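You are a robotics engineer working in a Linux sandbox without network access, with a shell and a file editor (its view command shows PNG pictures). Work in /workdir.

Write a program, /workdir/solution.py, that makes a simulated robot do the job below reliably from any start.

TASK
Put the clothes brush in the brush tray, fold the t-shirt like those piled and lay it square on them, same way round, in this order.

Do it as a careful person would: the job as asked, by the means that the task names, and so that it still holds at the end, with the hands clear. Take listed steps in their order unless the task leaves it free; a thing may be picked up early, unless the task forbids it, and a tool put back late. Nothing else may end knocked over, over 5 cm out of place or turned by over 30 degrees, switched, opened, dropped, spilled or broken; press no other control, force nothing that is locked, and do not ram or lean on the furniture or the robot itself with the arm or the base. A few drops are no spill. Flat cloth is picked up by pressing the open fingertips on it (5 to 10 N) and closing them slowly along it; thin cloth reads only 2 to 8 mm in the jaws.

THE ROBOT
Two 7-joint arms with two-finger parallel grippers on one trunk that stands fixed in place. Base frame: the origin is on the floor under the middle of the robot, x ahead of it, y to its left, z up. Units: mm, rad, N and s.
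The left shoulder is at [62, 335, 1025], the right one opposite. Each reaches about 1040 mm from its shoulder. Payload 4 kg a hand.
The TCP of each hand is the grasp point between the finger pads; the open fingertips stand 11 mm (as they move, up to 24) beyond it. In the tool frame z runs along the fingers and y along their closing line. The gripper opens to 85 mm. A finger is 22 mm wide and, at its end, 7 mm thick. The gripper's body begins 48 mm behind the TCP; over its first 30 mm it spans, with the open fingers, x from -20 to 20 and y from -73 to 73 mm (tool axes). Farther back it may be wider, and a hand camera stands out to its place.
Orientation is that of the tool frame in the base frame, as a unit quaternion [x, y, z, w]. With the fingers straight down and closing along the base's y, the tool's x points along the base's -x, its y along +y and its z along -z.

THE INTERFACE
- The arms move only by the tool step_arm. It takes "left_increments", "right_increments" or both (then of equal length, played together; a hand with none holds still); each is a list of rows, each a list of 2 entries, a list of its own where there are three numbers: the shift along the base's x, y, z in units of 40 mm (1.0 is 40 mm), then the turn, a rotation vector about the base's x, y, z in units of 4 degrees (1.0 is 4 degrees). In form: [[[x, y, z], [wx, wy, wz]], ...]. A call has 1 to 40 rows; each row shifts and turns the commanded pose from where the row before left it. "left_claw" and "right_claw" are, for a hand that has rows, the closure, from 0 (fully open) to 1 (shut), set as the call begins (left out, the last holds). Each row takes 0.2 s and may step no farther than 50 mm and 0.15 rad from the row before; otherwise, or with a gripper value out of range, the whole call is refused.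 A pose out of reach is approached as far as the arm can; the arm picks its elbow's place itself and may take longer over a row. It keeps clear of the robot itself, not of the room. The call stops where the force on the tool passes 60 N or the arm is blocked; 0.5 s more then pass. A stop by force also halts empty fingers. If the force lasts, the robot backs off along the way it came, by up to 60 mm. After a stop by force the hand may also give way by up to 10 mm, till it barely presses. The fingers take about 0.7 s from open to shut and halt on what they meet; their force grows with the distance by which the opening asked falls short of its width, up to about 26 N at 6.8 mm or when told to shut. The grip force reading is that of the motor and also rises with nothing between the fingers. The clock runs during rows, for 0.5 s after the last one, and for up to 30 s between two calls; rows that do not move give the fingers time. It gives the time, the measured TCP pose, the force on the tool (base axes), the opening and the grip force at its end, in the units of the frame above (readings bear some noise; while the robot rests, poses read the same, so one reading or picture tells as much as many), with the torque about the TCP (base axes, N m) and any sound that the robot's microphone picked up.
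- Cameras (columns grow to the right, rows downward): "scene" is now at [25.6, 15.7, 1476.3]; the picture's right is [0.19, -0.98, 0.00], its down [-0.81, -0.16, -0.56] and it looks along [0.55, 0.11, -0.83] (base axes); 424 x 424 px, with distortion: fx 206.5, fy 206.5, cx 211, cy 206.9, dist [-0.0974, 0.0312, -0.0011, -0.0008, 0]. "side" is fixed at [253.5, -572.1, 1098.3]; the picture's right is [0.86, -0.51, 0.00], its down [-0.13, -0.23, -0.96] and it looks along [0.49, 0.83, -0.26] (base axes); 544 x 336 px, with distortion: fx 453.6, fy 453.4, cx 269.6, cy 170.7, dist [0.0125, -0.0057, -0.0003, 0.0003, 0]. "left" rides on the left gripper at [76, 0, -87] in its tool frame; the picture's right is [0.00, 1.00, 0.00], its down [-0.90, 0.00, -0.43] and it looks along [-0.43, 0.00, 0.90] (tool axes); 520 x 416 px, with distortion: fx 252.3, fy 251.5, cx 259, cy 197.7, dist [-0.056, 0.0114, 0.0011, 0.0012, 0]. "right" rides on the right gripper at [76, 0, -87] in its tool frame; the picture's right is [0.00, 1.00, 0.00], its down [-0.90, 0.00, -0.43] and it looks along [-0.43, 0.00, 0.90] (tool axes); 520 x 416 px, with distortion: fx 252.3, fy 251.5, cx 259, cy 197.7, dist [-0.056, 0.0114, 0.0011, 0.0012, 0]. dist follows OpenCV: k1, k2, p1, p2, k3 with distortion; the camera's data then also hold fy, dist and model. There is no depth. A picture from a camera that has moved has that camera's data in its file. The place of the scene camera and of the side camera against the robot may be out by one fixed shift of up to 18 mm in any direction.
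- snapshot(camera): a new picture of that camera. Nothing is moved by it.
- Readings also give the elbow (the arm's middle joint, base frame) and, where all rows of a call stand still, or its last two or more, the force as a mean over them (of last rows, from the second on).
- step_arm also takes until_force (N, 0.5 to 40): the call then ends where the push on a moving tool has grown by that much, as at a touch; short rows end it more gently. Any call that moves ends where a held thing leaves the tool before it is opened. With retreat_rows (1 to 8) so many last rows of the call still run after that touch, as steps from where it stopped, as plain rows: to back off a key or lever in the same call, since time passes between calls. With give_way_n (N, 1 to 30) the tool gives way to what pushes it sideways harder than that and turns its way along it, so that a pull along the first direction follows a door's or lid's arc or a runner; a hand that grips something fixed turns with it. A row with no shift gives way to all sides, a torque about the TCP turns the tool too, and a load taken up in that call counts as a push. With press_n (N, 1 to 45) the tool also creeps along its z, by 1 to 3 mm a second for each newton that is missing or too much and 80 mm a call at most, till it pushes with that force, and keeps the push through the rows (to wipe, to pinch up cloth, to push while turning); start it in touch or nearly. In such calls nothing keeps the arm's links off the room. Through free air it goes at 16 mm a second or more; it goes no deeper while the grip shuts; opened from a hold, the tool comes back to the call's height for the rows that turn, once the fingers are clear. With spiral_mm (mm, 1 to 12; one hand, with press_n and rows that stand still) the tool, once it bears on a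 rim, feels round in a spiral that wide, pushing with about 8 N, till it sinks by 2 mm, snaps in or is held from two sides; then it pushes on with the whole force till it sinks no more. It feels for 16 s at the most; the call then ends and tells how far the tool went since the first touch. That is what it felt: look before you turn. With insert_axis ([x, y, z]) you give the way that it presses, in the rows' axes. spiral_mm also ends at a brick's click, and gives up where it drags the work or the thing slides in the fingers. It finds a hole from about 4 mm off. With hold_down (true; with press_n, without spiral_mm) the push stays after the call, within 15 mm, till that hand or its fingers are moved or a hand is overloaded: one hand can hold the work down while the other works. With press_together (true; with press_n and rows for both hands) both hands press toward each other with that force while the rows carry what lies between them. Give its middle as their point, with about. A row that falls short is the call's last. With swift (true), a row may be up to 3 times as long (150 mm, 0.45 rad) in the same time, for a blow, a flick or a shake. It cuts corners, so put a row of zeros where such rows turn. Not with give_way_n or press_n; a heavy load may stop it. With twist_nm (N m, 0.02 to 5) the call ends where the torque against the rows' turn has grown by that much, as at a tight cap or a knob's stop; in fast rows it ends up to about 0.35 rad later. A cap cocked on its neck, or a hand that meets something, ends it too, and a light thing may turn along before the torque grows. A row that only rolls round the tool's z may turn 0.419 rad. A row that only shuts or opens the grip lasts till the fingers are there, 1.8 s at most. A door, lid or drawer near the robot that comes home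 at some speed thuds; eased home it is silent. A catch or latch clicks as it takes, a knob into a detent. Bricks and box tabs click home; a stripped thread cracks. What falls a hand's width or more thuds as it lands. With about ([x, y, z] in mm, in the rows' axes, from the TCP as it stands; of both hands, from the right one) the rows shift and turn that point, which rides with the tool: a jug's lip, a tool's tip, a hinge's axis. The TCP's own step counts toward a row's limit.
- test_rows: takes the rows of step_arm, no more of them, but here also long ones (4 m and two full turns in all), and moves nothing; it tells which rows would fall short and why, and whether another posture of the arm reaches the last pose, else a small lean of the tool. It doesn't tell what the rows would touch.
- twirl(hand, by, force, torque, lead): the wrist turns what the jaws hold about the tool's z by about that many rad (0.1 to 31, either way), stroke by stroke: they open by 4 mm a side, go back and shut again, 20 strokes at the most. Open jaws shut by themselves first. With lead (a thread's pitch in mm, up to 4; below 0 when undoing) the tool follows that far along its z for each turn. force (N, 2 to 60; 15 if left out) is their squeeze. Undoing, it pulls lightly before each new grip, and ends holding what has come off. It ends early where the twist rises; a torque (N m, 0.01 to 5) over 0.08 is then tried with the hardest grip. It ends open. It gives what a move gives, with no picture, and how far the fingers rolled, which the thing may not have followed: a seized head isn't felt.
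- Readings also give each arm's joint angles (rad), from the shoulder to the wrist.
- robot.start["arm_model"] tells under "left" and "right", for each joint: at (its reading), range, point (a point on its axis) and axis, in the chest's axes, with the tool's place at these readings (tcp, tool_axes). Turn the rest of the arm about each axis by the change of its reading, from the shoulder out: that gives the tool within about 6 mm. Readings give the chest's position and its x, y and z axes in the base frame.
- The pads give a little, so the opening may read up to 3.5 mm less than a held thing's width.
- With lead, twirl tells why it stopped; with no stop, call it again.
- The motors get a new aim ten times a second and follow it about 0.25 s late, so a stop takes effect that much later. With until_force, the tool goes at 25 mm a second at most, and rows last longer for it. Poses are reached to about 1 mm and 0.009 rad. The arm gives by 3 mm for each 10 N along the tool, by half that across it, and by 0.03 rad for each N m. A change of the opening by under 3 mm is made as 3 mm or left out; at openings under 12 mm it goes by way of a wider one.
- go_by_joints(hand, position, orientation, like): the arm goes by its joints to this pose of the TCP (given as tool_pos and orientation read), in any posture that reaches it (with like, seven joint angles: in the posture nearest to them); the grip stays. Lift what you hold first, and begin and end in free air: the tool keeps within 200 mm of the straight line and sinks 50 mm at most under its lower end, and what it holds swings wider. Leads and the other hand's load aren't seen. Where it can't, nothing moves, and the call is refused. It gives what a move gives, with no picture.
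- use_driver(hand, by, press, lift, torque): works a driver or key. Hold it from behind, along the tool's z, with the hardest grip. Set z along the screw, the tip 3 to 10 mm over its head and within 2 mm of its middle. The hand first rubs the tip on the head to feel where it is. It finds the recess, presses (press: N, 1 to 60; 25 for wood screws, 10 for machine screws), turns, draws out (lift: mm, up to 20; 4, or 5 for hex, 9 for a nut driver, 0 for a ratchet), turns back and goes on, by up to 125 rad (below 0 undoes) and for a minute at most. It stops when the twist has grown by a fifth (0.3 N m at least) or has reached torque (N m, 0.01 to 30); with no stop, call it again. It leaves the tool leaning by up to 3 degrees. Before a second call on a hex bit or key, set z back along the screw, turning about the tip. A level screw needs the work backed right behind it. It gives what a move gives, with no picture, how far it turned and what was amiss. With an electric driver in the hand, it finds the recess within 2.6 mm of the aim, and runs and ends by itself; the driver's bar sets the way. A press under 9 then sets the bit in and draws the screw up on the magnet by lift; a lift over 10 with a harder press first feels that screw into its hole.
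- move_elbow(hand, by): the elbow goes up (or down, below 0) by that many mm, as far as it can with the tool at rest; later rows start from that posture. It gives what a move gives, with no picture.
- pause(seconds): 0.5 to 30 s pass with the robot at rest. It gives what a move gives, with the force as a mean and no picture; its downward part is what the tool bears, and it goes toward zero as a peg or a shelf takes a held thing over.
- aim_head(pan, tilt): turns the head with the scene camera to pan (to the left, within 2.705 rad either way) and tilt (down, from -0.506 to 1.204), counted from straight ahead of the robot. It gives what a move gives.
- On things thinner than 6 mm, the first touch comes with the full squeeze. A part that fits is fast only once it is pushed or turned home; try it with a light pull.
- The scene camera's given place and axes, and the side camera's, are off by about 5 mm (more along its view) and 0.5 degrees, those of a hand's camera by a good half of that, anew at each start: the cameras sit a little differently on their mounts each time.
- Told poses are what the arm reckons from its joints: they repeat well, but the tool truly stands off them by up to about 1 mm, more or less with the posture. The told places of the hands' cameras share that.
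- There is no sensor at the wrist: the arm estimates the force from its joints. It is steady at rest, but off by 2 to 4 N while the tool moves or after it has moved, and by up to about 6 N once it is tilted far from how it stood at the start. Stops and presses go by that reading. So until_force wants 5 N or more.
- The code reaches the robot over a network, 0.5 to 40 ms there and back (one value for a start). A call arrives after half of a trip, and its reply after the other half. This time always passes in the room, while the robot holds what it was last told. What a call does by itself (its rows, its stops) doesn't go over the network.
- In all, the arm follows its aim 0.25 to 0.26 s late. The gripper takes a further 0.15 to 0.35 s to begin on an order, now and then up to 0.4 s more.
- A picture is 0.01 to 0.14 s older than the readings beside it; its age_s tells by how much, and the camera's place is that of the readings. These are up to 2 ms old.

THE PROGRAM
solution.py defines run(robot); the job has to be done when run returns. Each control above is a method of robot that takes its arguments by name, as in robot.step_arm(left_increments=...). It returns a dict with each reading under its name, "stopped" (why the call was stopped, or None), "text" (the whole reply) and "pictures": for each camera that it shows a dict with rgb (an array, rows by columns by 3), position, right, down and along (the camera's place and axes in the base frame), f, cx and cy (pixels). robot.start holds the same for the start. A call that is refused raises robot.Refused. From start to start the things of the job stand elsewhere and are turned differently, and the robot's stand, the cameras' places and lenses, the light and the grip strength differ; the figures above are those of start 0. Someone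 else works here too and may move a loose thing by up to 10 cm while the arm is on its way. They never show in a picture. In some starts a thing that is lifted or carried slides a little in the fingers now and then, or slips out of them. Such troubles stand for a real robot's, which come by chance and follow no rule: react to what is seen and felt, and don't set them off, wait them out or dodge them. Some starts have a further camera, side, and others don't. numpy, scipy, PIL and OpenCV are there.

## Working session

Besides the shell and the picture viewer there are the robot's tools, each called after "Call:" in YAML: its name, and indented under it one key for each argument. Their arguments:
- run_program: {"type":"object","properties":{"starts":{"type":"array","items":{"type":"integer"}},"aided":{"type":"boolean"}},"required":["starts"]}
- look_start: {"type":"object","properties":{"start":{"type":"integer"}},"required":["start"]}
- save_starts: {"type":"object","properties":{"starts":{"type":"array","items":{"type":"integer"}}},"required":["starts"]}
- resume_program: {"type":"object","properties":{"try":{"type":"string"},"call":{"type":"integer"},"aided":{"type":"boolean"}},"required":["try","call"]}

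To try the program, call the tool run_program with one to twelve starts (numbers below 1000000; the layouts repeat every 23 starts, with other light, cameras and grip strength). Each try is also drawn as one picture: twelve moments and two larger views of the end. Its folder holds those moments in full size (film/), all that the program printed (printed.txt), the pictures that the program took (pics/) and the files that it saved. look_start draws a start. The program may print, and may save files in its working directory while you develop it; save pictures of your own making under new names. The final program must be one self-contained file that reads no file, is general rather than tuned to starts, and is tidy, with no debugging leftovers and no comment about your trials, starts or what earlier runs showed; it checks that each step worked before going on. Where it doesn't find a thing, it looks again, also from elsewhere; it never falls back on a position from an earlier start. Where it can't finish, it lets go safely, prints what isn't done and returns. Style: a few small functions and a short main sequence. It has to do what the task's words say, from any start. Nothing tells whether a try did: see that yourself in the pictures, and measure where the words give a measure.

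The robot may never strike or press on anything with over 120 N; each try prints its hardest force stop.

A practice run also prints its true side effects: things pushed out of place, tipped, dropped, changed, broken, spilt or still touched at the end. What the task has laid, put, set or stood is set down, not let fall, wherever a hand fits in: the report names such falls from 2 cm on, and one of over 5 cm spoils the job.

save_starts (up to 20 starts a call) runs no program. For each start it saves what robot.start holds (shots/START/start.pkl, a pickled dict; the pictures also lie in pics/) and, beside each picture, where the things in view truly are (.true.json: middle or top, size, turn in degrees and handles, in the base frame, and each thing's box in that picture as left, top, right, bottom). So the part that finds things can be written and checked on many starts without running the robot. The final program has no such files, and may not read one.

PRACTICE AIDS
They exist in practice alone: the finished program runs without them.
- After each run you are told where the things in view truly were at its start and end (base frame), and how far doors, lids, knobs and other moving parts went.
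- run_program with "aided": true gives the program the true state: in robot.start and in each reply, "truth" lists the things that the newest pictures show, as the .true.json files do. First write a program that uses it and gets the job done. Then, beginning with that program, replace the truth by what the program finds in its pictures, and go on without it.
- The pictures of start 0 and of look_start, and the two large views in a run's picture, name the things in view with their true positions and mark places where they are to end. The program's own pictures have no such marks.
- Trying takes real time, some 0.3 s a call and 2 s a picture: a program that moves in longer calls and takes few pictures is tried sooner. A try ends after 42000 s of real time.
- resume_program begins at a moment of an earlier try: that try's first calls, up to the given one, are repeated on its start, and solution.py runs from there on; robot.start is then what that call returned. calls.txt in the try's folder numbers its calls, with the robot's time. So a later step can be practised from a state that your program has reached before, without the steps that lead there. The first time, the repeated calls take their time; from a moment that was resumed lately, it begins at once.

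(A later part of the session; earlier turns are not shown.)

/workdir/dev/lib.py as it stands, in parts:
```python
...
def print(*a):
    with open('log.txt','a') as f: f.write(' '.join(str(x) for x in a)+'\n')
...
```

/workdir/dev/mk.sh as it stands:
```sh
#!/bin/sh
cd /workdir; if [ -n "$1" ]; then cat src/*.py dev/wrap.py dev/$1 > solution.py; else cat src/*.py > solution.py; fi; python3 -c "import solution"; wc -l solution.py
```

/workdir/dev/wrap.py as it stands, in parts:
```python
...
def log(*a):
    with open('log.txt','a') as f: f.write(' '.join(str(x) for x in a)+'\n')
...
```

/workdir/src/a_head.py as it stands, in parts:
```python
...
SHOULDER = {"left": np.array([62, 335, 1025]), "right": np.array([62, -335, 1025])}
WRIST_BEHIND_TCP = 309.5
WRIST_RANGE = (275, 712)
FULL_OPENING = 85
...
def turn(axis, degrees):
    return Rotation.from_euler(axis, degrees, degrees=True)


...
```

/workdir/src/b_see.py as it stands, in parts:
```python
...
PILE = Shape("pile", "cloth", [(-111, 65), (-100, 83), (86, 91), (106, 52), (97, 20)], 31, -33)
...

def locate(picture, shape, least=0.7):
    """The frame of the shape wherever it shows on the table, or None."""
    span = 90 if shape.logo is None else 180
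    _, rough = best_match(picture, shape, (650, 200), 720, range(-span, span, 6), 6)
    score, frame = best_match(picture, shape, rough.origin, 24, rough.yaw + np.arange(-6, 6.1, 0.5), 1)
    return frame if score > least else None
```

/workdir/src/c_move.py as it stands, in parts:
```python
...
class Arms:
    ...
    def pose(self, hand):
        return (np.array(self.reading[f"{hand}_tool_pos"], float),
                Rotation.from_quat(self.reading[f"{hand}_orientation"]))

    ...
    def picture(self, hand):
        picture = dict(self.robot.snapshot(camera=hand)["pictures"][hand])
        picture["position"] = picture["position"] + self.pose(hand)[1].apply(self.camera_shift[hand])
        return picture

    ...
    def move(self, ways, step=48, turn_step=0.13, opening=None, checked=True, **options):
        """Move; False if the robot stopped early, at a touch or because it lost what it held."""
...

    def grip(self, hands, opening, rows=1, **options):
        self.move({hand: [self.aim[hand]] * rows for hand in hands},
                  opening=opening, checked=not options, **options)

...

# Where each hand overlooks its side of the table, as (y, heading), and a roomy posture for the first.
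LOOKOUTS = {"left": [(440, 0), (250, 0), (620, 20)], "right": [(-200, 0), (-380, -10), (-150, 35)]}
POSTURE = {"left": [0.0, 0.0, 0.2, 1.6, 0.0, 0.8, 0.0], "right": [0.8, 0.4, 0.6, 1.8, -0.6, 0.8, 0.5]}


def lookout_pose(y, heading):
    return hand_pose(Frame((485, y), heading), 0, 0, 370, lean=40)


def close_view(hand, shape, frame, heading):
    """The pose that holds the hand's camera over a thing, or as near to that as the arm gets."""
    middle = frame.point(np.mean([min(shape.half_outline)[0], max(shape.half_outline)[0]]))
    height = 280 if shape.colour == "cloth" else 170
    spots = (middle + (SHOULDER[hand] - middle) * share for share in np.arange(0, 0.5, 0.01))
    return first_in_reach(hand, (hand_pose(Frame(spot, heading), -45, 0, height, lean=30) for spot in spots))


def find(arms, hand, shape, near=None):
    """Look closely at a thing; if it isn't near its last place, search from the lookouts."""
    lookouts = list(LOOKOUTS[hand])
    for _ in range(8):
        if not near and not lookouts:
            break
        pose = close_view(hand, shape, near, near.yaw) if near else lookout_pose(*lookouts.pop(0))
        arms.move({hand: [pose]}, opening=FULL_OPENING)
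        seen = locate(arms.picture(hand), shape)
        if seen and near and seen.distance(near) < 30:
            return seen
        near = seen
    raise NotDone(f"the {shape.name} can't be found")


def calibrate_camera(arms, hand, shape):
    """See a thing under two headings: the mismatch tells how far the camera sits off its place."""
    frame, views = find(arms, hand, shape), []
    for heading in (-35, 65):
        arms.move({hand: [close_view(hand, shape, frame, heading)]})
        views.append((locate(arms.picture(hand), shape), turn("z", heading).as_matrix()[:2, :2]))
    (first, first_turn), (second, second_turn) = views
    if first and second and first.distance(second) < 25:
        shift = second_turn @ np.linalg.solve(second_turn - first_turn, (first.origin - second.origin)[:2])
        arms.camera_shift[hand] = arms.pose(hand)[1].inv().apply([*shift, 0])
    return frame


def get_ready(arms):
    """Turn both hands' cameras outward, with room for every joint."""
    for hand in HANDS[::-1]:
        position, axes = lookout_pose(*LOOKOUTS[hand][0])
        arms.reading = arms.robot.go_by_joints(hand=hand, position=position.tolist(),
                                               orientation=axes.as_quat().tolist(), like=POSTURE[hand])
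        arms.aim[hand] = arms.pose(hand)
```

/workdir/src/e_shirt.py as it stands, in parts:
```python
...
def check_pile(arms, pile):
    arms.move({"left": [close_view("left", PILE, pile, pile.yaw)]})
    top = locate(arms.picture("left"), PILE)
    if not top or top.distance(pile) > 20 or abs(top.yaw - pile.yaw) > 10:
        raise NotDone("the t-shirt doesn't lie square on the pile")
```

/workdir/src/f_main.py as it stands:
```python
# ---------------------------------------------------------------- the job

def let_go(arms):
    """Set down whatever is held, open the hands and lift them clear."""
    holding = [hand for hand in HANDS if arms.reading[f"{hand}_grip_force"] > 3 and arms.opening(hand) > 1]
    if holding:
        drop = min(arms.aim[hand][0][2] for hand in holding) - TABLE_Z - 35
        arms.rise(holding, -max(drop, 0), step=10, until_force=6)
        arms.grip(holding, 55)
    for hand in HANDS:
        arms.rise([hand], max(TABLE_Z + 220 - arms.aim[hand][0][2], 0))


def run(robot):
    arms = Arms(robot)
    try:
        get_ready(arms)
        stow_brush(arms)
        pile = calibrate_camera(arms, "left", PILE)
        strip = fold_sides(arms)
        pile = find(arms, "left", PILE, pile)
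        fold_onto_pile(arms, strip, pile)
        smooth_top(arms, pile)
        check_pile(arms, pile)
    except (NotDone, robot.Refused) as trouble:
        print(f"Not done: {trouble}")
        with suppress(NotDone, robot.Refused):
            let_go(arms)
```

```bash
cd /workdir; tail -16 runs/023_start14/log.txt | cut -c1-420; for n in 0 22 10 19 18; do echo; grep -h "see [pt][i-]" runs/023_start$n/log.txt | cut -c7-| tr '\n' ';'; echo; grep -h "^fold_sides\|grip/pinch_side" runs/023_start$n/log.txt | grep -o "t=[0-9.]*\|q\[[^]]*\]" | head -9 | tr '\n' ' '; done; echo; grep -h "brush" runs/023_start18/log.txt | cut -c1-200 | sed -n 8,40p
```

```text
find/find t=77.5 wall=111  | l [696.2, 142.4, 1042.0] F[0.2, -0.5, -1.1] w85.2 g0.0 q[3.0, -0.6, 2.3, 1.3, 0.8, 1.0, -0.8]
snap left picture find find
  see t-shirt 0.91 [529. 143.] -1.0 err [ 0.5 -0.5] -0.1
pinch_side/fold_sides t=81.5 wall=117  | l [824.9, 87.2, 960.4] F[1.3, -0.2, -1.2] w85.2 g0.0 q[3.1, -1.3, 1.6, 1.0, 1.8, 1.3, -1.0] | r [530.4, -5.8, 967.0] F[0.2, -0.5, -0.6] w84.8 g0.0 q[0.8, 0.5, -0.1, 1.8, 0.9, 0.7, -1.5]
time: 81.5
left_tool_pos: [824.9, 87.2, 960.4]
left_orientation: [0.943, -0.008, 0.331, 0.003]
left_ft_force: [1.3, -0.2, -1.2]
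left_moment: [0.04, -0.24, 0.05]
left_grip_width: 85.2
left_grip_force: 0.0
left_joint angles: [3.061, -1.253, 1.632, 1.045, 1.824, 1.292, -1.007]
left_elbow: [457.1, 350.0, 1163.3]
left hand out of reach, approached as far as the arm can: row 6 (row 6: joint 1 at its end
rise/let_go t=82.9 wall=118  | l [824.7, 87.7, 959.4] F[1.5, -0.2, -0.8] w85.2 g0.0 q[3.1, -1.3, 1.6, 1.0, 1.8, 1.3, -1.0]
rise/let_go t=84.4 wall=120  | r [530.4, -5.7, 966.8] F[0.2, -0.3, -0.6] w84.8 g0.2 q[0.8, 0.5, -0.1, 1.8, 0.9, 0.7, -1.5]

pile 0.69 [543. 631.] -3.5 err [5. 0.] -3.5;pile 0.74 [542. 638.] 0.0 err [4. 7.] 0.0;pile 0.93 [539. 633.] 0.0 err [1. 2.] 0.0;pile 0.94 [541. 632.] 0.0 err [3. 1.] 0.0;pile 0.92 [537. 634.] 0.0 err [-1.  3.] 0.0;t-shirt 0.94 [482. 238.] 12.5 err [ 3.3 -3.3] -0.4;t-shirt 0.9 [480. 241.] 12.5 err [2.1 0. ] -0.4;t-shirt 0.71 [479. 240.] 13.0 err [ 0.9 -0.7] 0.1;pile 0.93 [539. 631.] 0.0 err [1. 0.] 0.0;pile 0.93 [538. 632.] -0.5 err [0. 1.] -0.5;
t=88.1 q[0.4, 1.1, 0.5, 1.2, -0.1, 0.2, -0.5] q[0.8, 0.9, -0.4, 1.5, 1.3, 0.7, -1.8] t=93.2 q[0.8, 0.8, 1.2, 1.3, -0.1, 0.9, -1.4] q[-0.0, 0.7, -1.2, 1.3, 0.9, 0.9, 0.3] t=98.1 q[0.6, 1.3, 1.0, 1.1, -0.2, 0.9, -1.4] q[-0.1, 1.2, -1.1, 1.3, 0.9, 0.6, 0.4] 
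pile 0.81 [588. 709.] 11.0;pile 0.94 [589. 710.] 11.0 err [-2.2 -0.6] 0.0;pile 0.94 [590. 712.] 11.0 err [-0.8  1.2] 0.0;pile 0.94 [590. 710.] 11.0 err [-1.2 -0.8] 0.0;t-shirt 0.95 [495. 249.] 13.5 err [ 1.9 -0.5] 0.1;t-shirt 0.9 [494. 248.] 13.5 err [ 0.7 -1.2] 0.1;t-shirt 0.71 [493. 246.] 14.0 err [-0.7 -2.9] 0.6;pile 0.94 [591. 711.] 11.0 err [0. 0.] 0.0;pile 0.94 [591. 711.] 10.0 err [0. 0.] -1.0;
t=80.1 q[0.4, 1.1, 0.4, 1.1, -0.0, 0.2, -0.6] q[1.0, 0.9, 0.0, 1.5, 0.9, 0.5, -1.5] t=85.4 q[0.7, 0.7, 1.1, 1.2, -0.1, 0.9, -1.4] q[0.1, 0.7, -0.9, 1.2, 0.6, 0.8, 0.5] t=90.2 q[0.5, 1.3, 0.9, 1.1, -0.1, 0.9, -1.4] q[0.0, 1.2, -0.9, 1.2, 0.6, 0.6, 0.6] 
pile 0.72 [564. 693.] 7.0 err [ 0.7 -2.1] 0.0;pile 0.94 [562. 696.] 7.5 err [-0.9  1.1] 0.5;pile 0.94 [562. 696.] 7.5 err [-0.9  1.1] 0.5;pile 0.94 [562. 696.] 7.5 err [-0.9  1.1] 0.5;t-shirt 0.97 [505. 312.] 9.5 err [2.1 0.7] -0.0;t-shirt 0.89 [505. 310.] 10.0 err [ 1.8 -1.3] 0.5;t-shirt 0.7 [504. 306.] 10.0 err [ 0.2 -5.1] 0.5;pile 0.94 [564. 694.] 6.5 err [ 0.9 -1.1] -0.5;pile 0.94 [562. 697.] 7.5 err [-0.7  2.1] 0.5;
t=86.1 q[0.3, 1.1, 0.3, 1.2, -0.0, 0.2, -0.4] q[0.7, 1.1, -0.7, 1.2, 1.4, 1.0, -1.7] t=91.0 q[0.6, 0.7, 1.0, 1.2, -0.1, 0.8, -1.3] q[0.2, 0.8, -1.2, 1.1, 1.1, 1.0, 0.2] t=95.1 q[0.4, 1.3, 0.9, 1.0, -0.1, 0.8, -1.4] q[0.1, 1.3, -1.2, 1.1, 1.1, 0.7, 0.2] 
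pile 0.92 [678. 543.] 32.0 err [-5.  -0.4] 0.0;pile 0.94 [680. 544.] 32.0 err [-2.8 -0.6] 0.0;pile 0.94 [680. 546.] 32.0 err [-1.7  1.1] 0.0;pile 0.94 [681. 544.] 32.0 err [-1.9 -1.2] 0.0;t-shirt 0.94 [515. 118.] 8.0 err [0.2 1.5] -0.3;t-shirt 0.88 [516. 116.] 8.0 err [ 0.9 -0.6] -0.3;t-shirt 0.71 [516. 114.] 8.5 err [ 0.6 -2.6] 0.2;pile 0.94 [681. 547.] 32.0 err [-0.3  1.4] 0.0;pile 0.93 [681. 546.] 30.5 err [-0.8  0.5] -1.5;
t=84.5 q[0.6, 1.3, 0.5, 0.8, -0.0, 0.5, -0.7] q[0.7, 0.8, -0.1, 1.8, 1.5, 0.5, -2.0] t=90.5 q[0.8, 0.8, 1.0, 0.9, 0.0, 1.1, -1.6] q[-0.4, 0.6, -1.2, 1.4, 0.7, 0.8, 0.5] t=94.7 q[0.6, 1.4, 0.8, 0.6, -0.0, 1.3, -1.6] q[-0.3, 1.2, -1.0, 1.5, 0.7, 0.6, 0.5] 
pile 0.84 [690. 610.] -23.5;pile 0.94 [689. 613.] -20.5 err [-0.6 -1.3] 0.5;pile 0.94 [689. 613.] -20.5 err [-0.6 -1.3] 0.5;pile 0.93 [692. 615.] -21.0 err [1.5 1.7] 0.0;t-shirt 0.97 [536. 205.] -0.5 err [0.5 2.5] -0.6;t-shirt 0.88 [536. 205.] -0.5 err [0.5 2.5] -0.6;t-shirt 0.71 [536. 201.] 0.0 err [ 0.5 -1.5] -0.1;pile 0.94 [690. 615.] -22.0 err [-0.4  0.9] -1.0;pile 0.93 [689. 616.] -22.0 err [-1.7  1.5] -1.0;
t=107.5 q[0.3, 1.2, 0.0, 0.9, 0.6, 0.4, -0.8] q[0.7, 1.0, -0.5, 1.4, 1.3, 0.9, -1.9] t=112.7 q[0.4, 0.7, 0.4, 1.0, 0.5, 1.0, -1.6] q[-0.1, 0.6, -1.1, 1.4, 0.9, 0.8, 0.0] t=117.0 q[0.4, 1.3, 0.3, 0.7, 0.5, 1.1, -1.6] q[-0.2, 1.1, -1.0, 1.5, 1.0, 0.5, 0.0] 
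snap right picture pick_brush stow_brush
  see brush 0.99 [625. -28.] -8.5 err [0. 0.] -0.5
pick_brush/stow_brush t=36.7 wall=47  | r [618.3, -27.9, 817.9] F[-3.8, -0.5, 1.9] w62.3 g0.0 q[0.7, 0.9, 0.2, 1.3, -0.0, 0.8, -0.7]
pick_brush/stow_brush t=39.0 wall=50  | r [618.3, -28.1, 774.6] F[-0.4, 1.7, 1.1] w61.9 g0.1 q[0.7, 0.9, 0.2, 1.4, -0.0, 0.7, -0.7]
grip/pick_brush t=41.3 wall=55  | r [618.3, -27.2, 774.2] F[-0.6, 0.7, 0.6] w39.9 g30.3 q[0.7, 0.9, 0.2, 1.4, -0.0, 0.7, -0.7]
rise/set_brush_down t=42.2 wall=57  | r [618.0, -27.6, 815.7] F[-1.2, 2.1, -2.6] w39.9 g29.9 q[0.7, 0.9, 0.2, 1.3, -0.0, 0.7, -0.7]
set_brush_down/stow_brush t=44.1 wall=61  | r [626.8, -179.6, 817.1] F[-0.4, 2.5, -1.5] w39.9 g29.7 q[0.0, 0.8, -0.3, 1.6, 0.1, 0.6, 0.4]
set_brush_down/stow_brush t=45.7 wall=64 stopped in row 5 (right hand): the force on the tool changed by as much as was asked; the  | r [626.2, -179.8, 799.5] F[-1.7, 1.4, 0.2] w39.9 g30.0 q[0.0, 0.8,
rise/set_brush_down t=46.6 wall=66  | r [626.5, -180.2, 841.4] F[-0.6, 0.7, -1.6] w39.9 g29.8 q[0.0, 0.7, -0.3, 1.6, 0.1, 0.6, 0.4]
set_brush_down/stow_brush t=48.5 wall=71  | r [618.9, -26.6, 817.4] F[-2.2, -0.5, -0.4] w39.9 g29.9 q[0.7, 0.9, 0.2, 1.3, 0.0, 0.8, -0.7]
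set_brush_down/stow_brush t=51.0 wall=76 stopped in row 9 (right hand): the force on the tool changed by as much as was asked; the  | r [619.8, -26.1, 778.1] F[-2.2, 1.4, 0.4] w39.9 g29.7 q[0.7, 0.9, 
grip/stow_brush t=52.1 wall=77  | r [618.7, -26.1, 778.2] F[-2.6, 1.4, -0.6] w50.2 g0.1 q[0.7, 0.9, 0.2, 1.4, -0.0, 0.7, -0.7]
rise/stow_brush t=53.2 wall=78  | r [618.6, -26.7, 857.9] F[-0.2, 1.2, -0.6] w50.2 g0.1 q[0.7, 0.8, 0.2, 1.3, 0.0, 0.8, -0.7]
  see brush 0.99 [625. -26.] -8.5 err [0. 0.] -0.5
pick_brush/stow_brush t=59.0 wall=85  | r [620.0, -24.6, 853.8] F[-0.7, 0.0, -0.1] w85.1 g0.0 q[0.7, 0.8, 0.1, 1.3, 0.1, 0.8, -0.8]
snap right picture pick_brush stow_brush
  see brush 0.99 [626. -26.] -8.5 err [1.  0.1] -0.5
pick_brush/stow_brush t=60.2 wall=87  | r [618.9, -24.9, 817.9] F[0.5, -0.6, 1.6] w61.9 g0.1 q[0.7, 0.9, 0.1, 1.3, 0.1, 0.8, -0.8]
pick_brush/stow_brush t=62.5 wall=90  | r [619.3, -25.0, 774.3] F[-1.4, -0.9, 1.0] w61.9 g0.0 q[0.7, 0.9, 0.2, 1.4, 0.1, 0.7, -0.8]
grip/pick_brush t=63.6 wall=92  | r [619.3, -25.3, 774.3] F[-2.1, -0.5, 1.2] w39.9 g29.6 q[0.7, 0.9, 0.2, 1.4, 0.1, 0.7, -0.8]
rise/set_brush_down t=64.5 wall=94  | r [619.1, -25.3, 816.0] F[-1.2, -0.6, -2.7] w39.9 g29.9 q[0.7, 0.9, 0.2, 1.3, 0.1, 0.8, -0.8]
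set_brush_down/stow_brush t=66.4 wall=98  | r [627.6, -179.9, 816.4] F[-0.7, 2.3, -1.1] w39.9 g29.4 q[-0.0, 0.8, -0.3, 1.6, 0.2, 0.6, 0.3]
set_brush_down/stow_brush t=68.8 wall=103 stopped in row 9 (right hand): the force on the tool changed by as much as was asked; the  | r [627.8, -178.9, 778.2] F[-0.6, -0.3, 0.0] w39.9 g30.0 q[0.0, 0.
grip/stow_brush t=70.1 wall=105  | r [627.8, -180.2, 778.5] F[-1.0, -0.1, -0.6] w50.2 g0.0 q[0.0, 0.8, -0.3, 1.6, 0.2, 0.5, 0.3]
rise/stow_brush t=71.2 wall=106  | r [627.4, -179.4, 859.1] F[-1.7, 2.3, -2.0] w50.2 g0.0 q[-0.0, 0.7, -0.4, 1.5, 0.2, 0.7, 0.3]
  see brush 0.99 [ 633. -179.] 40.0 err [-2.5 -3.1] 1.0
  see brush 0.99 [ 633. -177.] 40.0 err [-1.3 -1.6] 1.0
stow_brush t=80.2 wall=118  | r [470.0, -200.7, 1127.4] F[-1.6, 1.5, -0.5] w85.1 g0.0 q[-0.2, -0.2, -0.6, 1.9, 0.3, 0.7, -0.6]
```

```bash
cd /workdir; for n in 0 6; do grep -o "| l .*" runs/021_start$n/log.txt | sed 's/| r .*//' | grep -o "q\[[^]]*\]" | uniq | tr -d ' ' | tr '\n' ' '; echo; echo; done
python3 - <<'E'
s=open('src/c_move.py').read()
s=s.replace('''    def grip(self''','''    def swing(self, hand, pose):
        """Go to a pose by the joints, into the posture with the elbow outward."""
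        self.reading = self.robot.go_by_joints(hand=hand, position=pose[0].tolist(),
                                               orientation=pose[1].as_quat().tolist(), like=POSTURE[hand])
        self.aim[hand] = self.pose(hand)

    def look_from(self, hand, pose):
        """Take an empty hand to a pose, with room left for its shoulder, and take a picture."""
        try:
            self.move({hand: [pose]}, opening=FULL_OPENING)
        except NotDone:
            self.swing(hand, pose)
        pan, lift = self.reading[f"{hand}_joint angles"][:2]
        if abs(pan) > 2.4 or lift < 0:
            self.swing(hand, pose)
        return self.picture(hand)

    def grip(self''')
s=s.replace(''', and a roomy posture for the first.''','.')
s=s.replace('''POSTURE = {"left": [0.0, 0.0, 0.2, 1.6, 0.0, 0.8, 0.0], "right": [0.8, 0.4, 0.6, 1.8, -0.6, 0.8, 0.5]}\n''','')
s=s.replace('''        arms.move({hand: [pose]}, opening=FULL_OPENING)
        seen = locate(arms.picture(hand), shape)
''','''        seen = locate(arms.look_from(hand, pose), shape)
''')
s=s.replace('''        arms.move({hand: [close_view(hand, shape, frame, heading)]})
        views.append((locate(arms.picture(hand), shape), turn("z", heading).as_matrix()[:2, :2]))
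''','''        picture = arms.look_from(hand, close_view(hand, shape, frame, heading))
        views.append((locate(picture, shape), turn("z", heading).as_matrix()[:2, :2]))
''')
s=s[:s.index('def get_ready')]
open('src/c_move.py','w').write(s)
s=open('src/a_head.py').read()
s=s.replace('WRIST_BEHIND','''POSTURE = {"left": [-1.5, 0.6, -1.5, 1.9, 0.8, 1.0, -0.6], "right": [1.2, 0.6, 1.5, 1.9, -0.8, 1.0, 0.6]}
WRIST_BEHIND''',1)
open('src/a_head.py','w').write(s)
s=open('src/f_main.py').read()
s=s.replace('''        get_ready(arms)
''','''        for hand in ("right", "left"):
            arms.swing(hand, lookout_pose(*LOOKOUTS[hand][0]))
''')
open('src/f_main.py','w').write(s)
s=open('src/b_see.py').read().replace('least=0.7','least=0.62'); open('src/b_see.py','w').write(s)
s=open('src/e_shirt.py').read().replace('''    arms.move({"left": [close_view("left", PILE, pile, pile.yaw)]})
    top = locate(arms.picture("left"), PILE)
''','''    top = locate(arms.look_from("left", close_view("left", PILE, pile, pile.yaw)), PILE)
'''); open('src/e_shirt.py','w').write(s)
E
dev/mk.sh v_dry.py
```

```text
q[-0.9,0.6,-1.3,1.4,0.6,1.5,-0.4] q[-1.3,0.7,-1.3,1.4,0.7,1.3,-0.3] q[-0.0,1.2,-0.6,1.2,1.7,0.7,-1.6] q[-0.1,1.1,-0.6,1.2,1.6,0.7,-1.5] q[-0.1,0.6,-0.6,1.2,1.2,1.3,-2.1] q[0.0,1.2,-0.5,1.1,1.3,1.3,-2.2] q[-0.0,1.0,-0.5,1.2,1.4,1.1,-2.4] q[0.0,0.8,-0.7,1.0,0.9,1.6,-2.0] q[-0.4,1.2,-1.1,1.3,1.0,1.3,-0.4] q[-0.4,1.2,-1.1,1.3,1.1,1.2,-0.5] q[-0.4,1.2,-1.0,1.3,1.1,1.2,-0.5] q[-0.4,1.2,-1.1,1.3,1.1,1.2,-0.5] q[-0.4,1.2,-1.1,1.3,1.0,1.2,-0.5] q[-0.4,1.1,-1.1,1.3,1.0,1.3,-0.4] q[-0.4,1.0,-1.2,1.1,0.8,1.6,-0.3] q[-0.4,1.1,-1.4,1.1,1.0,1.7,0.9] q[-1.3,1.1,-1.3,1.6,1.4,0.5,1.2] q[-1.7,1.2,-1.3,2.1,2.0,0.4,0.8] q[-1.9,1.3,-1.3,2.2,2.2,0.4,0.8] q[-1.8,1.3,-1.3,2.2,2.1,0.4,0.8] q[-0.5,0.3,0.3,1.7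,2.8,-1.0,-0.5] q[-0.3,0.3,0.7,1.6,2.5,-1.1,-2.0] q[-0.2,1.0,0.6,1.2,2.6,-1.2,-2.3] q[-0.2,1.0,0.6,1.2,2.6,-1.1,-2.3] q[-0.2,0.9,0.6,1.1,2.6,-1.3,-2.3] q[-0.3,0.3,0.6,1.6,2.5,-1.0,-2.0] 

q[-0.7,0.8,-1.5,1.5,0.8,1.6,-0.7] q[-1.2,0.8,-1.6,1.5,1.0,1.4,-0.6] q[-0.0,1.3,-0.9,0.9,1.8,0.9,-1.4] q[0.0,1.4,-0.9,0.9,1.8,0.9,-1.4] q[-0.0,1.3,-0.9,0.9,1.8,0.9,-1.4] q[-0.1,0.8,-1.0,1.0,1.5,1.6,-2.2] q[0.1,1.4,-0.8,0.8,1.6,1.5,-2.1] q[-0.0,1.2,-0.8,1.0,1.6,1.4,-2.4] q[0.1,1.0,-1.1,0.7,1.2,1.9,-2.0] q[-0.3,1.3,-1.4,1.2,1.3,1.5,-0.6] q[-0.3,1.4,-1.3,1.2,1.3,1.4,-0.6] q[-0.3,1.3,-1.3,1.1,1.2,1.5,-0.5] q[-0.2,1.2,-1.4,1.0,1.1,1.7,-0.5] q[-0.2,1.2,-1.5,1.0,1.2,1.7,0.3] q[-1.1,1.1,-1.2,1.8,2.1,0.9,0.1] q[-1.2,1.1,-1.3,2.4,2.4,1.2,-0.4] q[-1.2,1.1,-1.3,2.4,2.1,1.1,-0.3] q[-1.2,1.0,-1.3,2.3,2.1,1.1,-0.3] q[-1.3,0.8,-1.7,1.9,1.0,1.3,0.6] q[-1.4,0.5,-1.4,1.8,0.8,1.0,-0.8] q[-0.9,1.1,-1.0,1.2,0.9,1.3,-0.6] q[-0.9,1.0,-1.1,1.1,0.9,1.4,-0.5] q[-1.4,0.5,-1.4,1.8,0.8,1.0,-0.7] 

548 solution.py
```

Call:
run_program:
  starts: [0,22,6,19,18,14]
  aided: true

```text
start 0: the program ran to its end; ended at 128 s after 74 calls; force stops 0; side effects: none; picture: runs/024_start0/film.png
truly, at the start (base frame, mm): clothes brush middle [692.0, 77.0, 754.0], turned 13.0 degrees; brush tray top [717.0, -78.0, 744.0], turned 9.0 degrees; orange camp t-shirt middle [704.0, 292.0, 742.0], its own corners (two of the hem, then the upper outer ends) [[441.0, 403.0, 742.0], [515.0, 78.0, 742.0], [872.0, 71.0, 743.0], [760.0, 563.0, 743.0]], the middle of its top edge [901.0, 337.0, 742.0], 100% lying open; folded camp t-shirt middle [538.0, 631.0, 771.0], turned -90.0 degrees; folded camp t-shirt middle [537.0, 620.0, 750.0], turned -92.0 degrees; brush tray middle [717.0, -78.0, 754.0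], turned 9.0 degrees
truly, at the end (base frame, mm): clothes brush middle [718.0, -78.0, 758.0], turned 9.0 degrees; brush tray top [717.0, -78.0, 744.0], turned 9.0 degrees; orange camp t-shirt middle [704.0, 292.0, 742.0], its own corners (two of the hem, then the upper outer ends) [[441.0, 403.0, 742.0], [515.0, 78.0, 742.0], [872.0, 71.0, 743.0], [760.0, 563.0, 743.0]], the middle of its top edge [901.0, 337.0, 742.0], 100% lying open; folded camp t-shirt middle [538.0, 631.0, 771.0], turned -90.0 degrees; folded camp t-shirt middle [537.0, 620.0, 750.0], turned -92.0 degrees; brush tray middle [717.0, -78.0, 754.0], turned 9.0 degrees

start 22: the program ran to its end; ended at 137 s after 74 calls; force stops 0; side effects: none; picture: runs/024_start22/film.png
truly, at the start (base frame, mm): clothes brush middle [677.0, 38.0, 754.0], turned -9.0 degrees; brush tray top [673.0, -84.0, 744.0], turned 17.0 degrees; orange camp t-shirt middle [719.0, 303.0, 742.0], its own corners (two of the hem, then the upper outer ends) [[454.0, 411.0, 742.0], [532.0, 87.0, 742.0], [889.0, 84.0, 743.0], [771.0, 575.0, 743.0]], the middle of its top edge [916.0, 350.0, 742.0], 100% lying open; brush tray middle [673.0, -84.0, 754.0], turned 17.0 degrees
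truly, at the end (base frame, mm): clothes brush middle [673.0, -83.0, 758.0], turned 17.0 degrees; brush tray top [673.0, -84.0, 744.0], turned 17.0 degrees; orange camp t-shirt middle [719.0, 303.0, 742.0], its own corners (two of the hem, then the upper outer ends) [[454.0, 411.0, 742.0], [532.0, 87.0, 742.0], [889.0, 84.0, 743.0], [771.0, 575.0, 743.0]], the middle of its top edge [916.0, 350.0, 742.0], 100% lying open; brush tray middle [673.0, -84.0, 754.0], turned 17.0 degrees; folded camp t-shirt middle [591.0, 711.0, 771.0], turned -79.0 degrees; folded camp t-shirt middle [592.0, 699.0, 750.0], turned -82.0 degrees

start 6: the program ran to its end; ended at 127 s after 74 calls; force stops 0; side effects: none; picture: runs/024_start6/film.png
truly, at the start (base frame, mm): clothes brush middle [628.0, -39.0, 754.0], turned 22.0 degrees; brush tray top [683.0, -145.0, 744.0], turned 5.0 degrees; orange camp t-shirt middle [735.0, 231.0, 742.0], its own corners (two of the hem, then the upper outer ends) [[471.0, 339.0, 742.0], [548.0, 15.0, 742.0], [905.0, 12.0, 743.0], [788.0, 503.0, 743.0]], the middle of its top edge [932.0, 278.0, 742.0], 100% lying open; folded camp t-shirt middle [555.0, 557.0, 771.0], turned -63.0 degrees; folded camp t-shirt middle [557.0, 555.0, 750.0], turned -66.0 degrees; brush tray middle [683.0, -145.0, 754.0], turned 5.0 degrees
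truly, at the end (base frame, mm): clothes brush middle [684.0, -143.0, 758.0], turned 4.0 degrees; brush tray top [683.0, -145.0, 744.0], turned 5.0 degrees; orange camp t-shirt middle [735.0, 231.0, 742.0], its own corners (two of the hem, then the upper outer ends) [[471.0, 339.0, 742.0], [548.0, 15.0, 742.0], [905.0, 12.0, 743.0], [788.0, 503.0, 743.0]], the middle of its top edge [932.0, 278.0, 742.0], 100% lying open; brush tray middle [683.0, -145.0, 754.0], turned 5.0 degrees; folded camp t-shirt middle [555.0, 557.0, 771.0], turned -63.0 degrees; folded camp t-shirt middle [557.0, 555.0, 750.0], turned -66.0 degrees

start 19: the program ran to its end; ended at 132 s after 76 calls; force stops 0; side effects: none; picture: runs/024_start19/film.png
truly, at the start (base frame, mm): clothes brush middle [664.0, -68.0, 754.0], turned 7.0 degrees; brush tray top [720.0, -276.0, 744.0], turned -30.0 degrees; orange camp t-shirt middle [744.0, 150.0, 742.0], its own corners (two of the hem, then the upper outer ends) [[491.0, 281.0, 742.0], [539.0, -48.0, 742.0], [894.0, -84.0, 743.0], [822.0, 416.0, 743.0]], the middle of its top edge [945.0, 179.0, 742.0], 100% lying open; brush tray middle [720.0, -276.0, 754.0], turned -30.0 degrees
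truly, at the end (base frame, mm): clothes brush middle [722.0, -278.0, 758.0], turned -30.0 degrees; brush tray top [720.0, -276.0, 744.0], turned -30.0 degrees; orange camp t-shirt middle [744.0, 150.0, 742.0], its own corners (two of the hem, then the upper outer ends) [[491.0, 281.0, 742.0], [539.0, -48.0, 742.0], [894.0, -84.0, 743.0], [822.0, 416.0, 743.0]], the middle of its top edge [945.0, 179.0, 742.0], 100% lying open; folded camp t-shirt middle [682.0, 546.0, 771.0], turned -58.0 degrees; folded camp t-shirt middle [685.0, 538.0, 750.0], turned -61.0 degrees; brush tray middle [720.0, -276.0, 754.0], turned -30.0 degrees

start 18: the program ran to its end; ended at 143 s after 74 calls; force stops 0; side effects: none; picture: runs/024_start18/film.png
truly, at the start (base frame, mm): clothes brush middle [625.0, -28.0, 754.0], turned -8.0 degrees; brush tray top [631.0, -175.0, 744.0], turned 39.0 degrees; orange camp t-shirt middle [767.0, 203.0, 742.0], its own corners (two of the hem, then the upper outer ends) [[536.0, 369.0, 742.0], [535.0, 36.0, 742.0], [882.0, -50.0, 743.0], [882.0, 455.0, 743.0]], the middle of its top edge [970.0, 203.0, 742.0], 100% lying open; brush tray middle [631.0, -175.0, 754.0], turned 39.0 degrees
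truly, at the end (base frame, mm): clothes brush middle [631.0, -176.0, 758.0], turned 39.0 degrees; brush tray top [631.0, -175.0, 744.0], turned 39.0 degrees; orange camp t-shirt middle [767.0, 203.0, 742.0], its own corners (two of the hem, then the upper outer ends) [[536.0, 369.0, 742.0], [535.0, 36.0, 742.0], [882.0, -50.0, 743.0], [882.0, 455.0, 743.0]], the middle of its top edge [970.0, 203.0, 742.0], 100% lying open; brush tray middle [631.0, -175.0, 754.0], turned 39.0 degrees; folded camp t-shirt middle [690.0, 614.0, 771.0], turned -111.0 degrees; folded camp t-shirt middle [685.0, 611.0, 750.0], turned -114.0 degrees

start 14: the program ran to its end; ended at 133 s after 76 calls; force stops 0; side effects: none; picture: runs/024_start14/film.png
truly, at the start (base frame, mm): clothes brush middle [688.0, -88.0, 754.0], turned 13.0 degrees; brush tray top [720.0, -232.0, 744.0], turned -34.0 degrees; orange camp t-shirt middle [760.0, 140.0, 742.0], its own corners (two of the hem, then the upper outer ends) [[531.0, 310.0, 742.0], [526.0, -23.0, 742.0], [871.0, -114.0, 743.0], [879.0, 391.0, 743.0]], the middle of its top edge [963.0, 137.0, 742.0], 100% lying open; brush tray middle [720.0, -232.0, 754.0], turned -34.0 degrees; folded camp t-shirt middle [658.0, 522.0, 771.0], turned -86.0 degrees; folded camp t-shirt middle [660.0, 517.0, 750.0], turned -88.0 degrees
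truly, at the end (base frame, mm): clothes brush middle [722.0, -234.0, 758.0], turned -33.0 degrees; brush tray top [720.0, -232.0, 744.0], turned -34.0 degrees; orange camp t-shirt middle [760.0, 140.0, 742.0], its own corners (two of the hem, then the upper outer ends) [[531.0, 310.0, 742.0], [526.0, -23.0, 742.0], [871.0, -114.0, 743.0], [879.0, 391.0, 743.0]], the middle of its top edge [963.0, 137.0, 742.0], 100% lying open; folded camp t-shirt middle [658.0, 522.0, 771.0], turned -86.0 degrees; folded camp t-shirt middle [660.0, 517.0, 750.0], turned -88.0 degrees; brush tray middle [720.0, -232.0, 754.0], turned -34.0 degrees
```

```bash
cd /workdir; cat > dev/jr.py <<'E'
import sys,re,numpy as np
for d in sys.argv[1:]:
    L=open(d+'/log.txt').read(); o=[]
    for h in 'lr':
        q=np.array([eval(m) for m in re.findall(r'\| %s \[[^|]*?q(\[.*?\])'%h,L)]); o+=[h,q.min(0).tolist(),q.max(0).tolist()]
    print(d[5:],*[str(x).replace(' ','') for x in o],'swings',L.count('swing'),'short',L.count('\ntime:'))
E
python3 dev/jr.py runs/024_*; grep -v "see\|snap" runs/024_start18/log.txt | tail -42 | sed 's/F\[[^]]*\]//g; s/wall=[0-9]*//; s/ g[0-9.]* / /g; s/, /,/g'
```

```text
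024_start0 l [-1.9,0.3,-2.1,1.0,0.6,-0.9,-2.5] [0.4,1.2,0.2,2.2,2.9,1.8,1.0] r [-0.4,0.5,-0.1,0.8,-1.6,0.4,-0.7] [2.2,1.3,2.2,2.2,-0.5,1.3,3.0] swings 2 short 0
024_start14 l [-2.0,0.4,-2.1,0.5,0.6,-1.0,-2.2] [0.5,1.3,1.0,2.3,2.7,1.8,1.0] r [-0.0,0.4,0.4,1.2,-1.7,0.5,-0.3] [2.2,1.2,2.2,2.2,-0.5,1.7,2.9] swings 2 short 0
024_start18 l [-1.9,0.6,-2.1,0.6,0.4,0.6,-2.2] [0.5,1.4,-0.0,2.0,1.4,1.7,2.2] r [-1.0,-0.1,-1.1,1.3,-1.2,-0.4,-1.7] [2.0,1.3,2.2,2.2,1.8,1.2,1.8] swings 2 short 0
024_start19 l [-1.9,0.5,-2.1,0.5,0.7,0.6,-2.3] [0.5,1.4,-0.5,2.2,2.3,1.9,0.6] r [-0.1,0.4,0.4,1.2,-1.7,0.3,-0.2] [2.2,1.2,2.2,2.2,-0.5,1.7,2.9] swings 2 short 0
024_start22 l [-1.9,0.5,-2.1,0.8,0.5,-1.1,-2.4] [0.3,1.2,0.8,2.1,2.6,1.8,1.4] r [-1.1,0.4,-1.3,0.9,-1.1,0.2,-0.6] [2.3,1.4,2.3,2.2,-0.3,1.2,2.6] swings 2 short 0
024_start6 l [-1.9,0.2,-2.1,0.6,0.5,0.5,-2.4] [0.4,1.3,-0.5,2.4,2.5,1.9,0.7] r [-0.4,0.4,-0.1,1.3,-1.6,0.3,-0.5] [2.2,1.1,2.2,2.2,-0.5,1.3,3.0] swings 2 short 0
set_brush_down/stow_brush t=46.6   | r [627.0,-179.9,816.3]  w39.9 q[0.7,0.9,0.8,1.6,-1.1,0.9,1.3]
set_brush_down/stow_brush t=48.9  stopped in row 9 (right hand): the force on the tool changed by as much as was asked; the  | r [627.3,-180.2,783.4]  w39.9 q[0.7,0.9,0.8,1.6,-1.1,0.8,1.3]
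grip/stow_brush t=50.0   | r [627.3,-180.2,783.4]  w50.2 q[0.7,0.9,0.8,1.6,-1.1,0.8,1.3]
rise/stow_brush t=51.1   | r [627.5,-180.4,863.6]  w50.2 q[0.7,0.8,0.9,1.6,-1.0,1.0,1.2]
look_from/find t=53.9   | r [569.1,-19.4,930.4]  w85.1 q[1.5,1.0,1.5,1.6,-1.0,0.9,-0.1]
look_from/find t=56.7   | r [588.1,-214.6,929.9]  w85.1 q[0.1,0.4,0.1,1.9,-0.8,0.5,1.3]
look_from/find t=57.6   | r [586.9,-211.5,930.0]  w85.1 q[0.1,0.4,0.1,1.9,-0.8,0.5,1.3]
stow_brush t=60.6   | r [468.7,-199.9,1128.4]  w85.1 q[0.5,-0.1,-0.0,2.0,0.5,0.8,-0.8]
look_from/find t=61.3   | l [469.2,441.2,1129.0]  w85.1 q[-1.9,0.6,-2.1,1.9,0.7,0.8,-0.3]
look_from/find t=64.0   | l [634.0,634.5,1041.6]  w85.1 q[-1.2,1.1,-1.5,1.1,0.8,1.3,0.5]
look_from/calibrate_camera t=65.3   | l [638.5,647.5,1041.6]  w85.1 q[-1.1,1.1,-1.5,0.8,0.8,1.5,0.8]
look_from/calibrate_camera t=69.7   | l [662.1,564.4,1041.2]  w85.1 q[-0.6,0.7,-0.8,1.2,1.0,1.3,-1.4]
look_from/find t=73.0   | l [469.3,440.9,1128.6]  w85.1 q[-1.9,0.6,-2.1,2.0,0.8,0.9,-0.4]
look_from/find t=77.1   | l [701.7,207.1,1041.1]  w85.1 q[-0.3,0.7,-1.0,1.3,1.0,1.0,-0.8]
pinch_side/fold_sides t=81.1   | l [910.3,119.9,910.4]  w85.1 q[0.1,1.2,-0.8,0.8,1.3,0.8,-0.9] | r [557.3,120.6,913.0]  w85.1 q[0.9,0.8,-0.1,1.4,0.8,0.8,-1.5]
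pinch_side/fold_sides t=84.3   | l [910.2,119.6,805.4]  w42.6 q[0.1,1.3,-0.7,0.9,1.4,0.6,-1.1] | r [556.8,121.0,807.1]  w41.4 q[0.9,0.9,-0.0,1.4,0.9,0.6,-1.7]
pinch_side/fold_sides t=85.0   | l [910.1,119.7,805.2]  w42.6 q[0.1,1.3,-0.7,0.9,1.4,0.6,-1.1] | r [556.9,121.0,807.2]  w41.4 q[0.9,0.9,-0.0,1.4,0.9,0.6,-1.7]
grip/pinch_side t=86.5   | l [910.1,119.7,805.2]  w0.0 q[0.1,1.3,-0.7,0.9,1.4,0.6,-1.1] | r [556.9,121.0,807.2]  w0.0 q[0.9,0.9,-0.0,1.4,0.9,0.6,-1.7]
pinch_side/fold_sides t=87.4   | l [910.8,117.6,820.5]  w0.0 q[0.1,1.3,-0.7,0.8,1.4,0.7,-1.1] | r [557.7,120.3,821.4]  w0.0 q[0.9,0.9,-0.0,1.4,0.9,0.7,-1.7]
fold_sides t=91.9   | l [805.7,317.5,1113.7]  w0.0 q[0.0,0.8,-0.6,0.9,1.2,1.2,-1.9] | r [636.5,8.8,1115.6]  w0.0 q[0.0,0.5,-0.8,1.4,0.6,0.7,0.2]
fold_sides t=96.7   | l [818.7,312.0,804.5]  w0.0 q[0.2,1.3,-0.5,0.7,1.3,1.3,-1.8] | r [650.1,0.5,808.1]  w0.0 q[-0.1,1.0,-0.8,1.5,0.6,0.3,0.3]
grip/fold_sides t=98.0   | l [818.7,312.2,804.6]  w24.7 q[0.2,1.3,-0.5,0.7,1.3,1.3,-1.8] | r [650.1,0.5,808.1]  w24.7 q[-0.1,1.0,-0.8,1.5,0.6,0.3,0.3]
fold_sides t=100.2   | l [850.9,293.9,878.9]  w24.7 q[0.1,1.1,-0.5,1.0,1.4,1.1,-2.2] | r [681.2,-16.4,881.6]  w24.7 q[0.2,0.8,-0.4,1.6,0.7,0.1,0.1]
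fold_sides t=102.5   | l [672.7,151.9,1040.1]  w85.1 q[0.3,0.9,-0.7,0.7,1.0,1.7,-1.8] | r [519.4,-171.6,960.3]  w85.1 q[-1.0,1.2,-1.1,2.2,1.8,-0.4,-0.3]
look_from/find t=106.5   | l [634.4,635.0,1041.8]  w85.1 q[-1.2,1.1,-1.7,1.1,1.0,1.4,0.4]
pile [689. 615. 740.] -22.0
shift {'left': array([-0.65045767,-2.23005356,-0.37689863]),'right': array([ 1.23713197,-0.2892524 , 0.71829505])}
find/pinch_middle t=110.6   | l [672.3,153.4,1039.8]  w85.1 q[0.5,0.8,-0.0,0.7,0.5,1.6,-1.6]
pinch_middle/fold_onto_pile t=114.9   | l [701.6,203.3,809.2]  w85.1 q[0.0,1.1,-0.5,0.9,0.5,1.2,0.1]
pinch_middle/fold_onto_pile t=115.6   | l [701.9,204.0,796.1]  w85.1 q[0.0,1.1,-0.5,0.9,0.5,1.2,0.0]
grip/pinch_middle t=116.7   | l [701.9,204.0,796.2]  w64.2 q[0.0,1.1,-0.5,0.9,0.5,1.2,0.0]
grip/pinch_middle t=117.8   | l [701.9,204.1,796.2]  w42.6 q[0.0,1.1,-0.5,0.9,0.5,1.2,0.0]
grip/pinch_middle t=119.3   | l [701.9,204.1,796.2]  w0.0 q[0.0,1.1,-0.5,0.9,0.5,1.2,0.0]
pinch_middle/fold_onto_pile t=120.8   | l [701.5,204.5,813.1]  w0.0 q[0.0,1.1,-0.5,0.9,0.5,1.3,0.1]
fold_onto_pile/fold_onto_pile t=122.7   | l [702.3,203.4,963.7]  w0.0 q[0.1,1.0,-0.5,0.6,0.4,1.6,0.1]
fold_onto_pile/fold_onto_pile t=127.0   | l [702.4,203.3,965.5]  w0.0 q[0.0,1.0,-0.8,0.6,0.6,1.7,1.5]
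fold_onto_pile/fold_onto_pile t=132.7   | l [834.2,555.7,950.5]  w0.0 q[-0.9,1.3,-1.4,1.0,0.9,0.8,2.1]
fold_onto_pile/fold_onto_pile t=135.4   | l [658.2,626.4,855.7]  w0.0 q[-1.4,1.4,-1.4,1.5,0.9,0.6,2.1]
fold_onto_pile/fold_onto_pile t=136.6   | l [603.9,648.2,845.9]  w0.0 q[-1.5,1.4,-1.4,1.6,0.9,0.6,2.2]
fold_onto_pile/fold_onto_pile t=138.3   | l [615.4,643.9,860.6]  w54.7 q[-1.5,1.4,-1.4,1.5,0.9,0.6,2.2]
fold_onto_pile/fold_onto_pile t=140.1   | l [590.4,653.6,983.0]  w54.7 q[-1.1,1.0,-1.3,1.1,0.8,1.4,2.1]
look_from/check_pile t=143.2   | l [633.2,637.1,1040.8]  w85.1 q[-1.1,0.9,-1.1,1.1,0.4,1.2,0.7]
```

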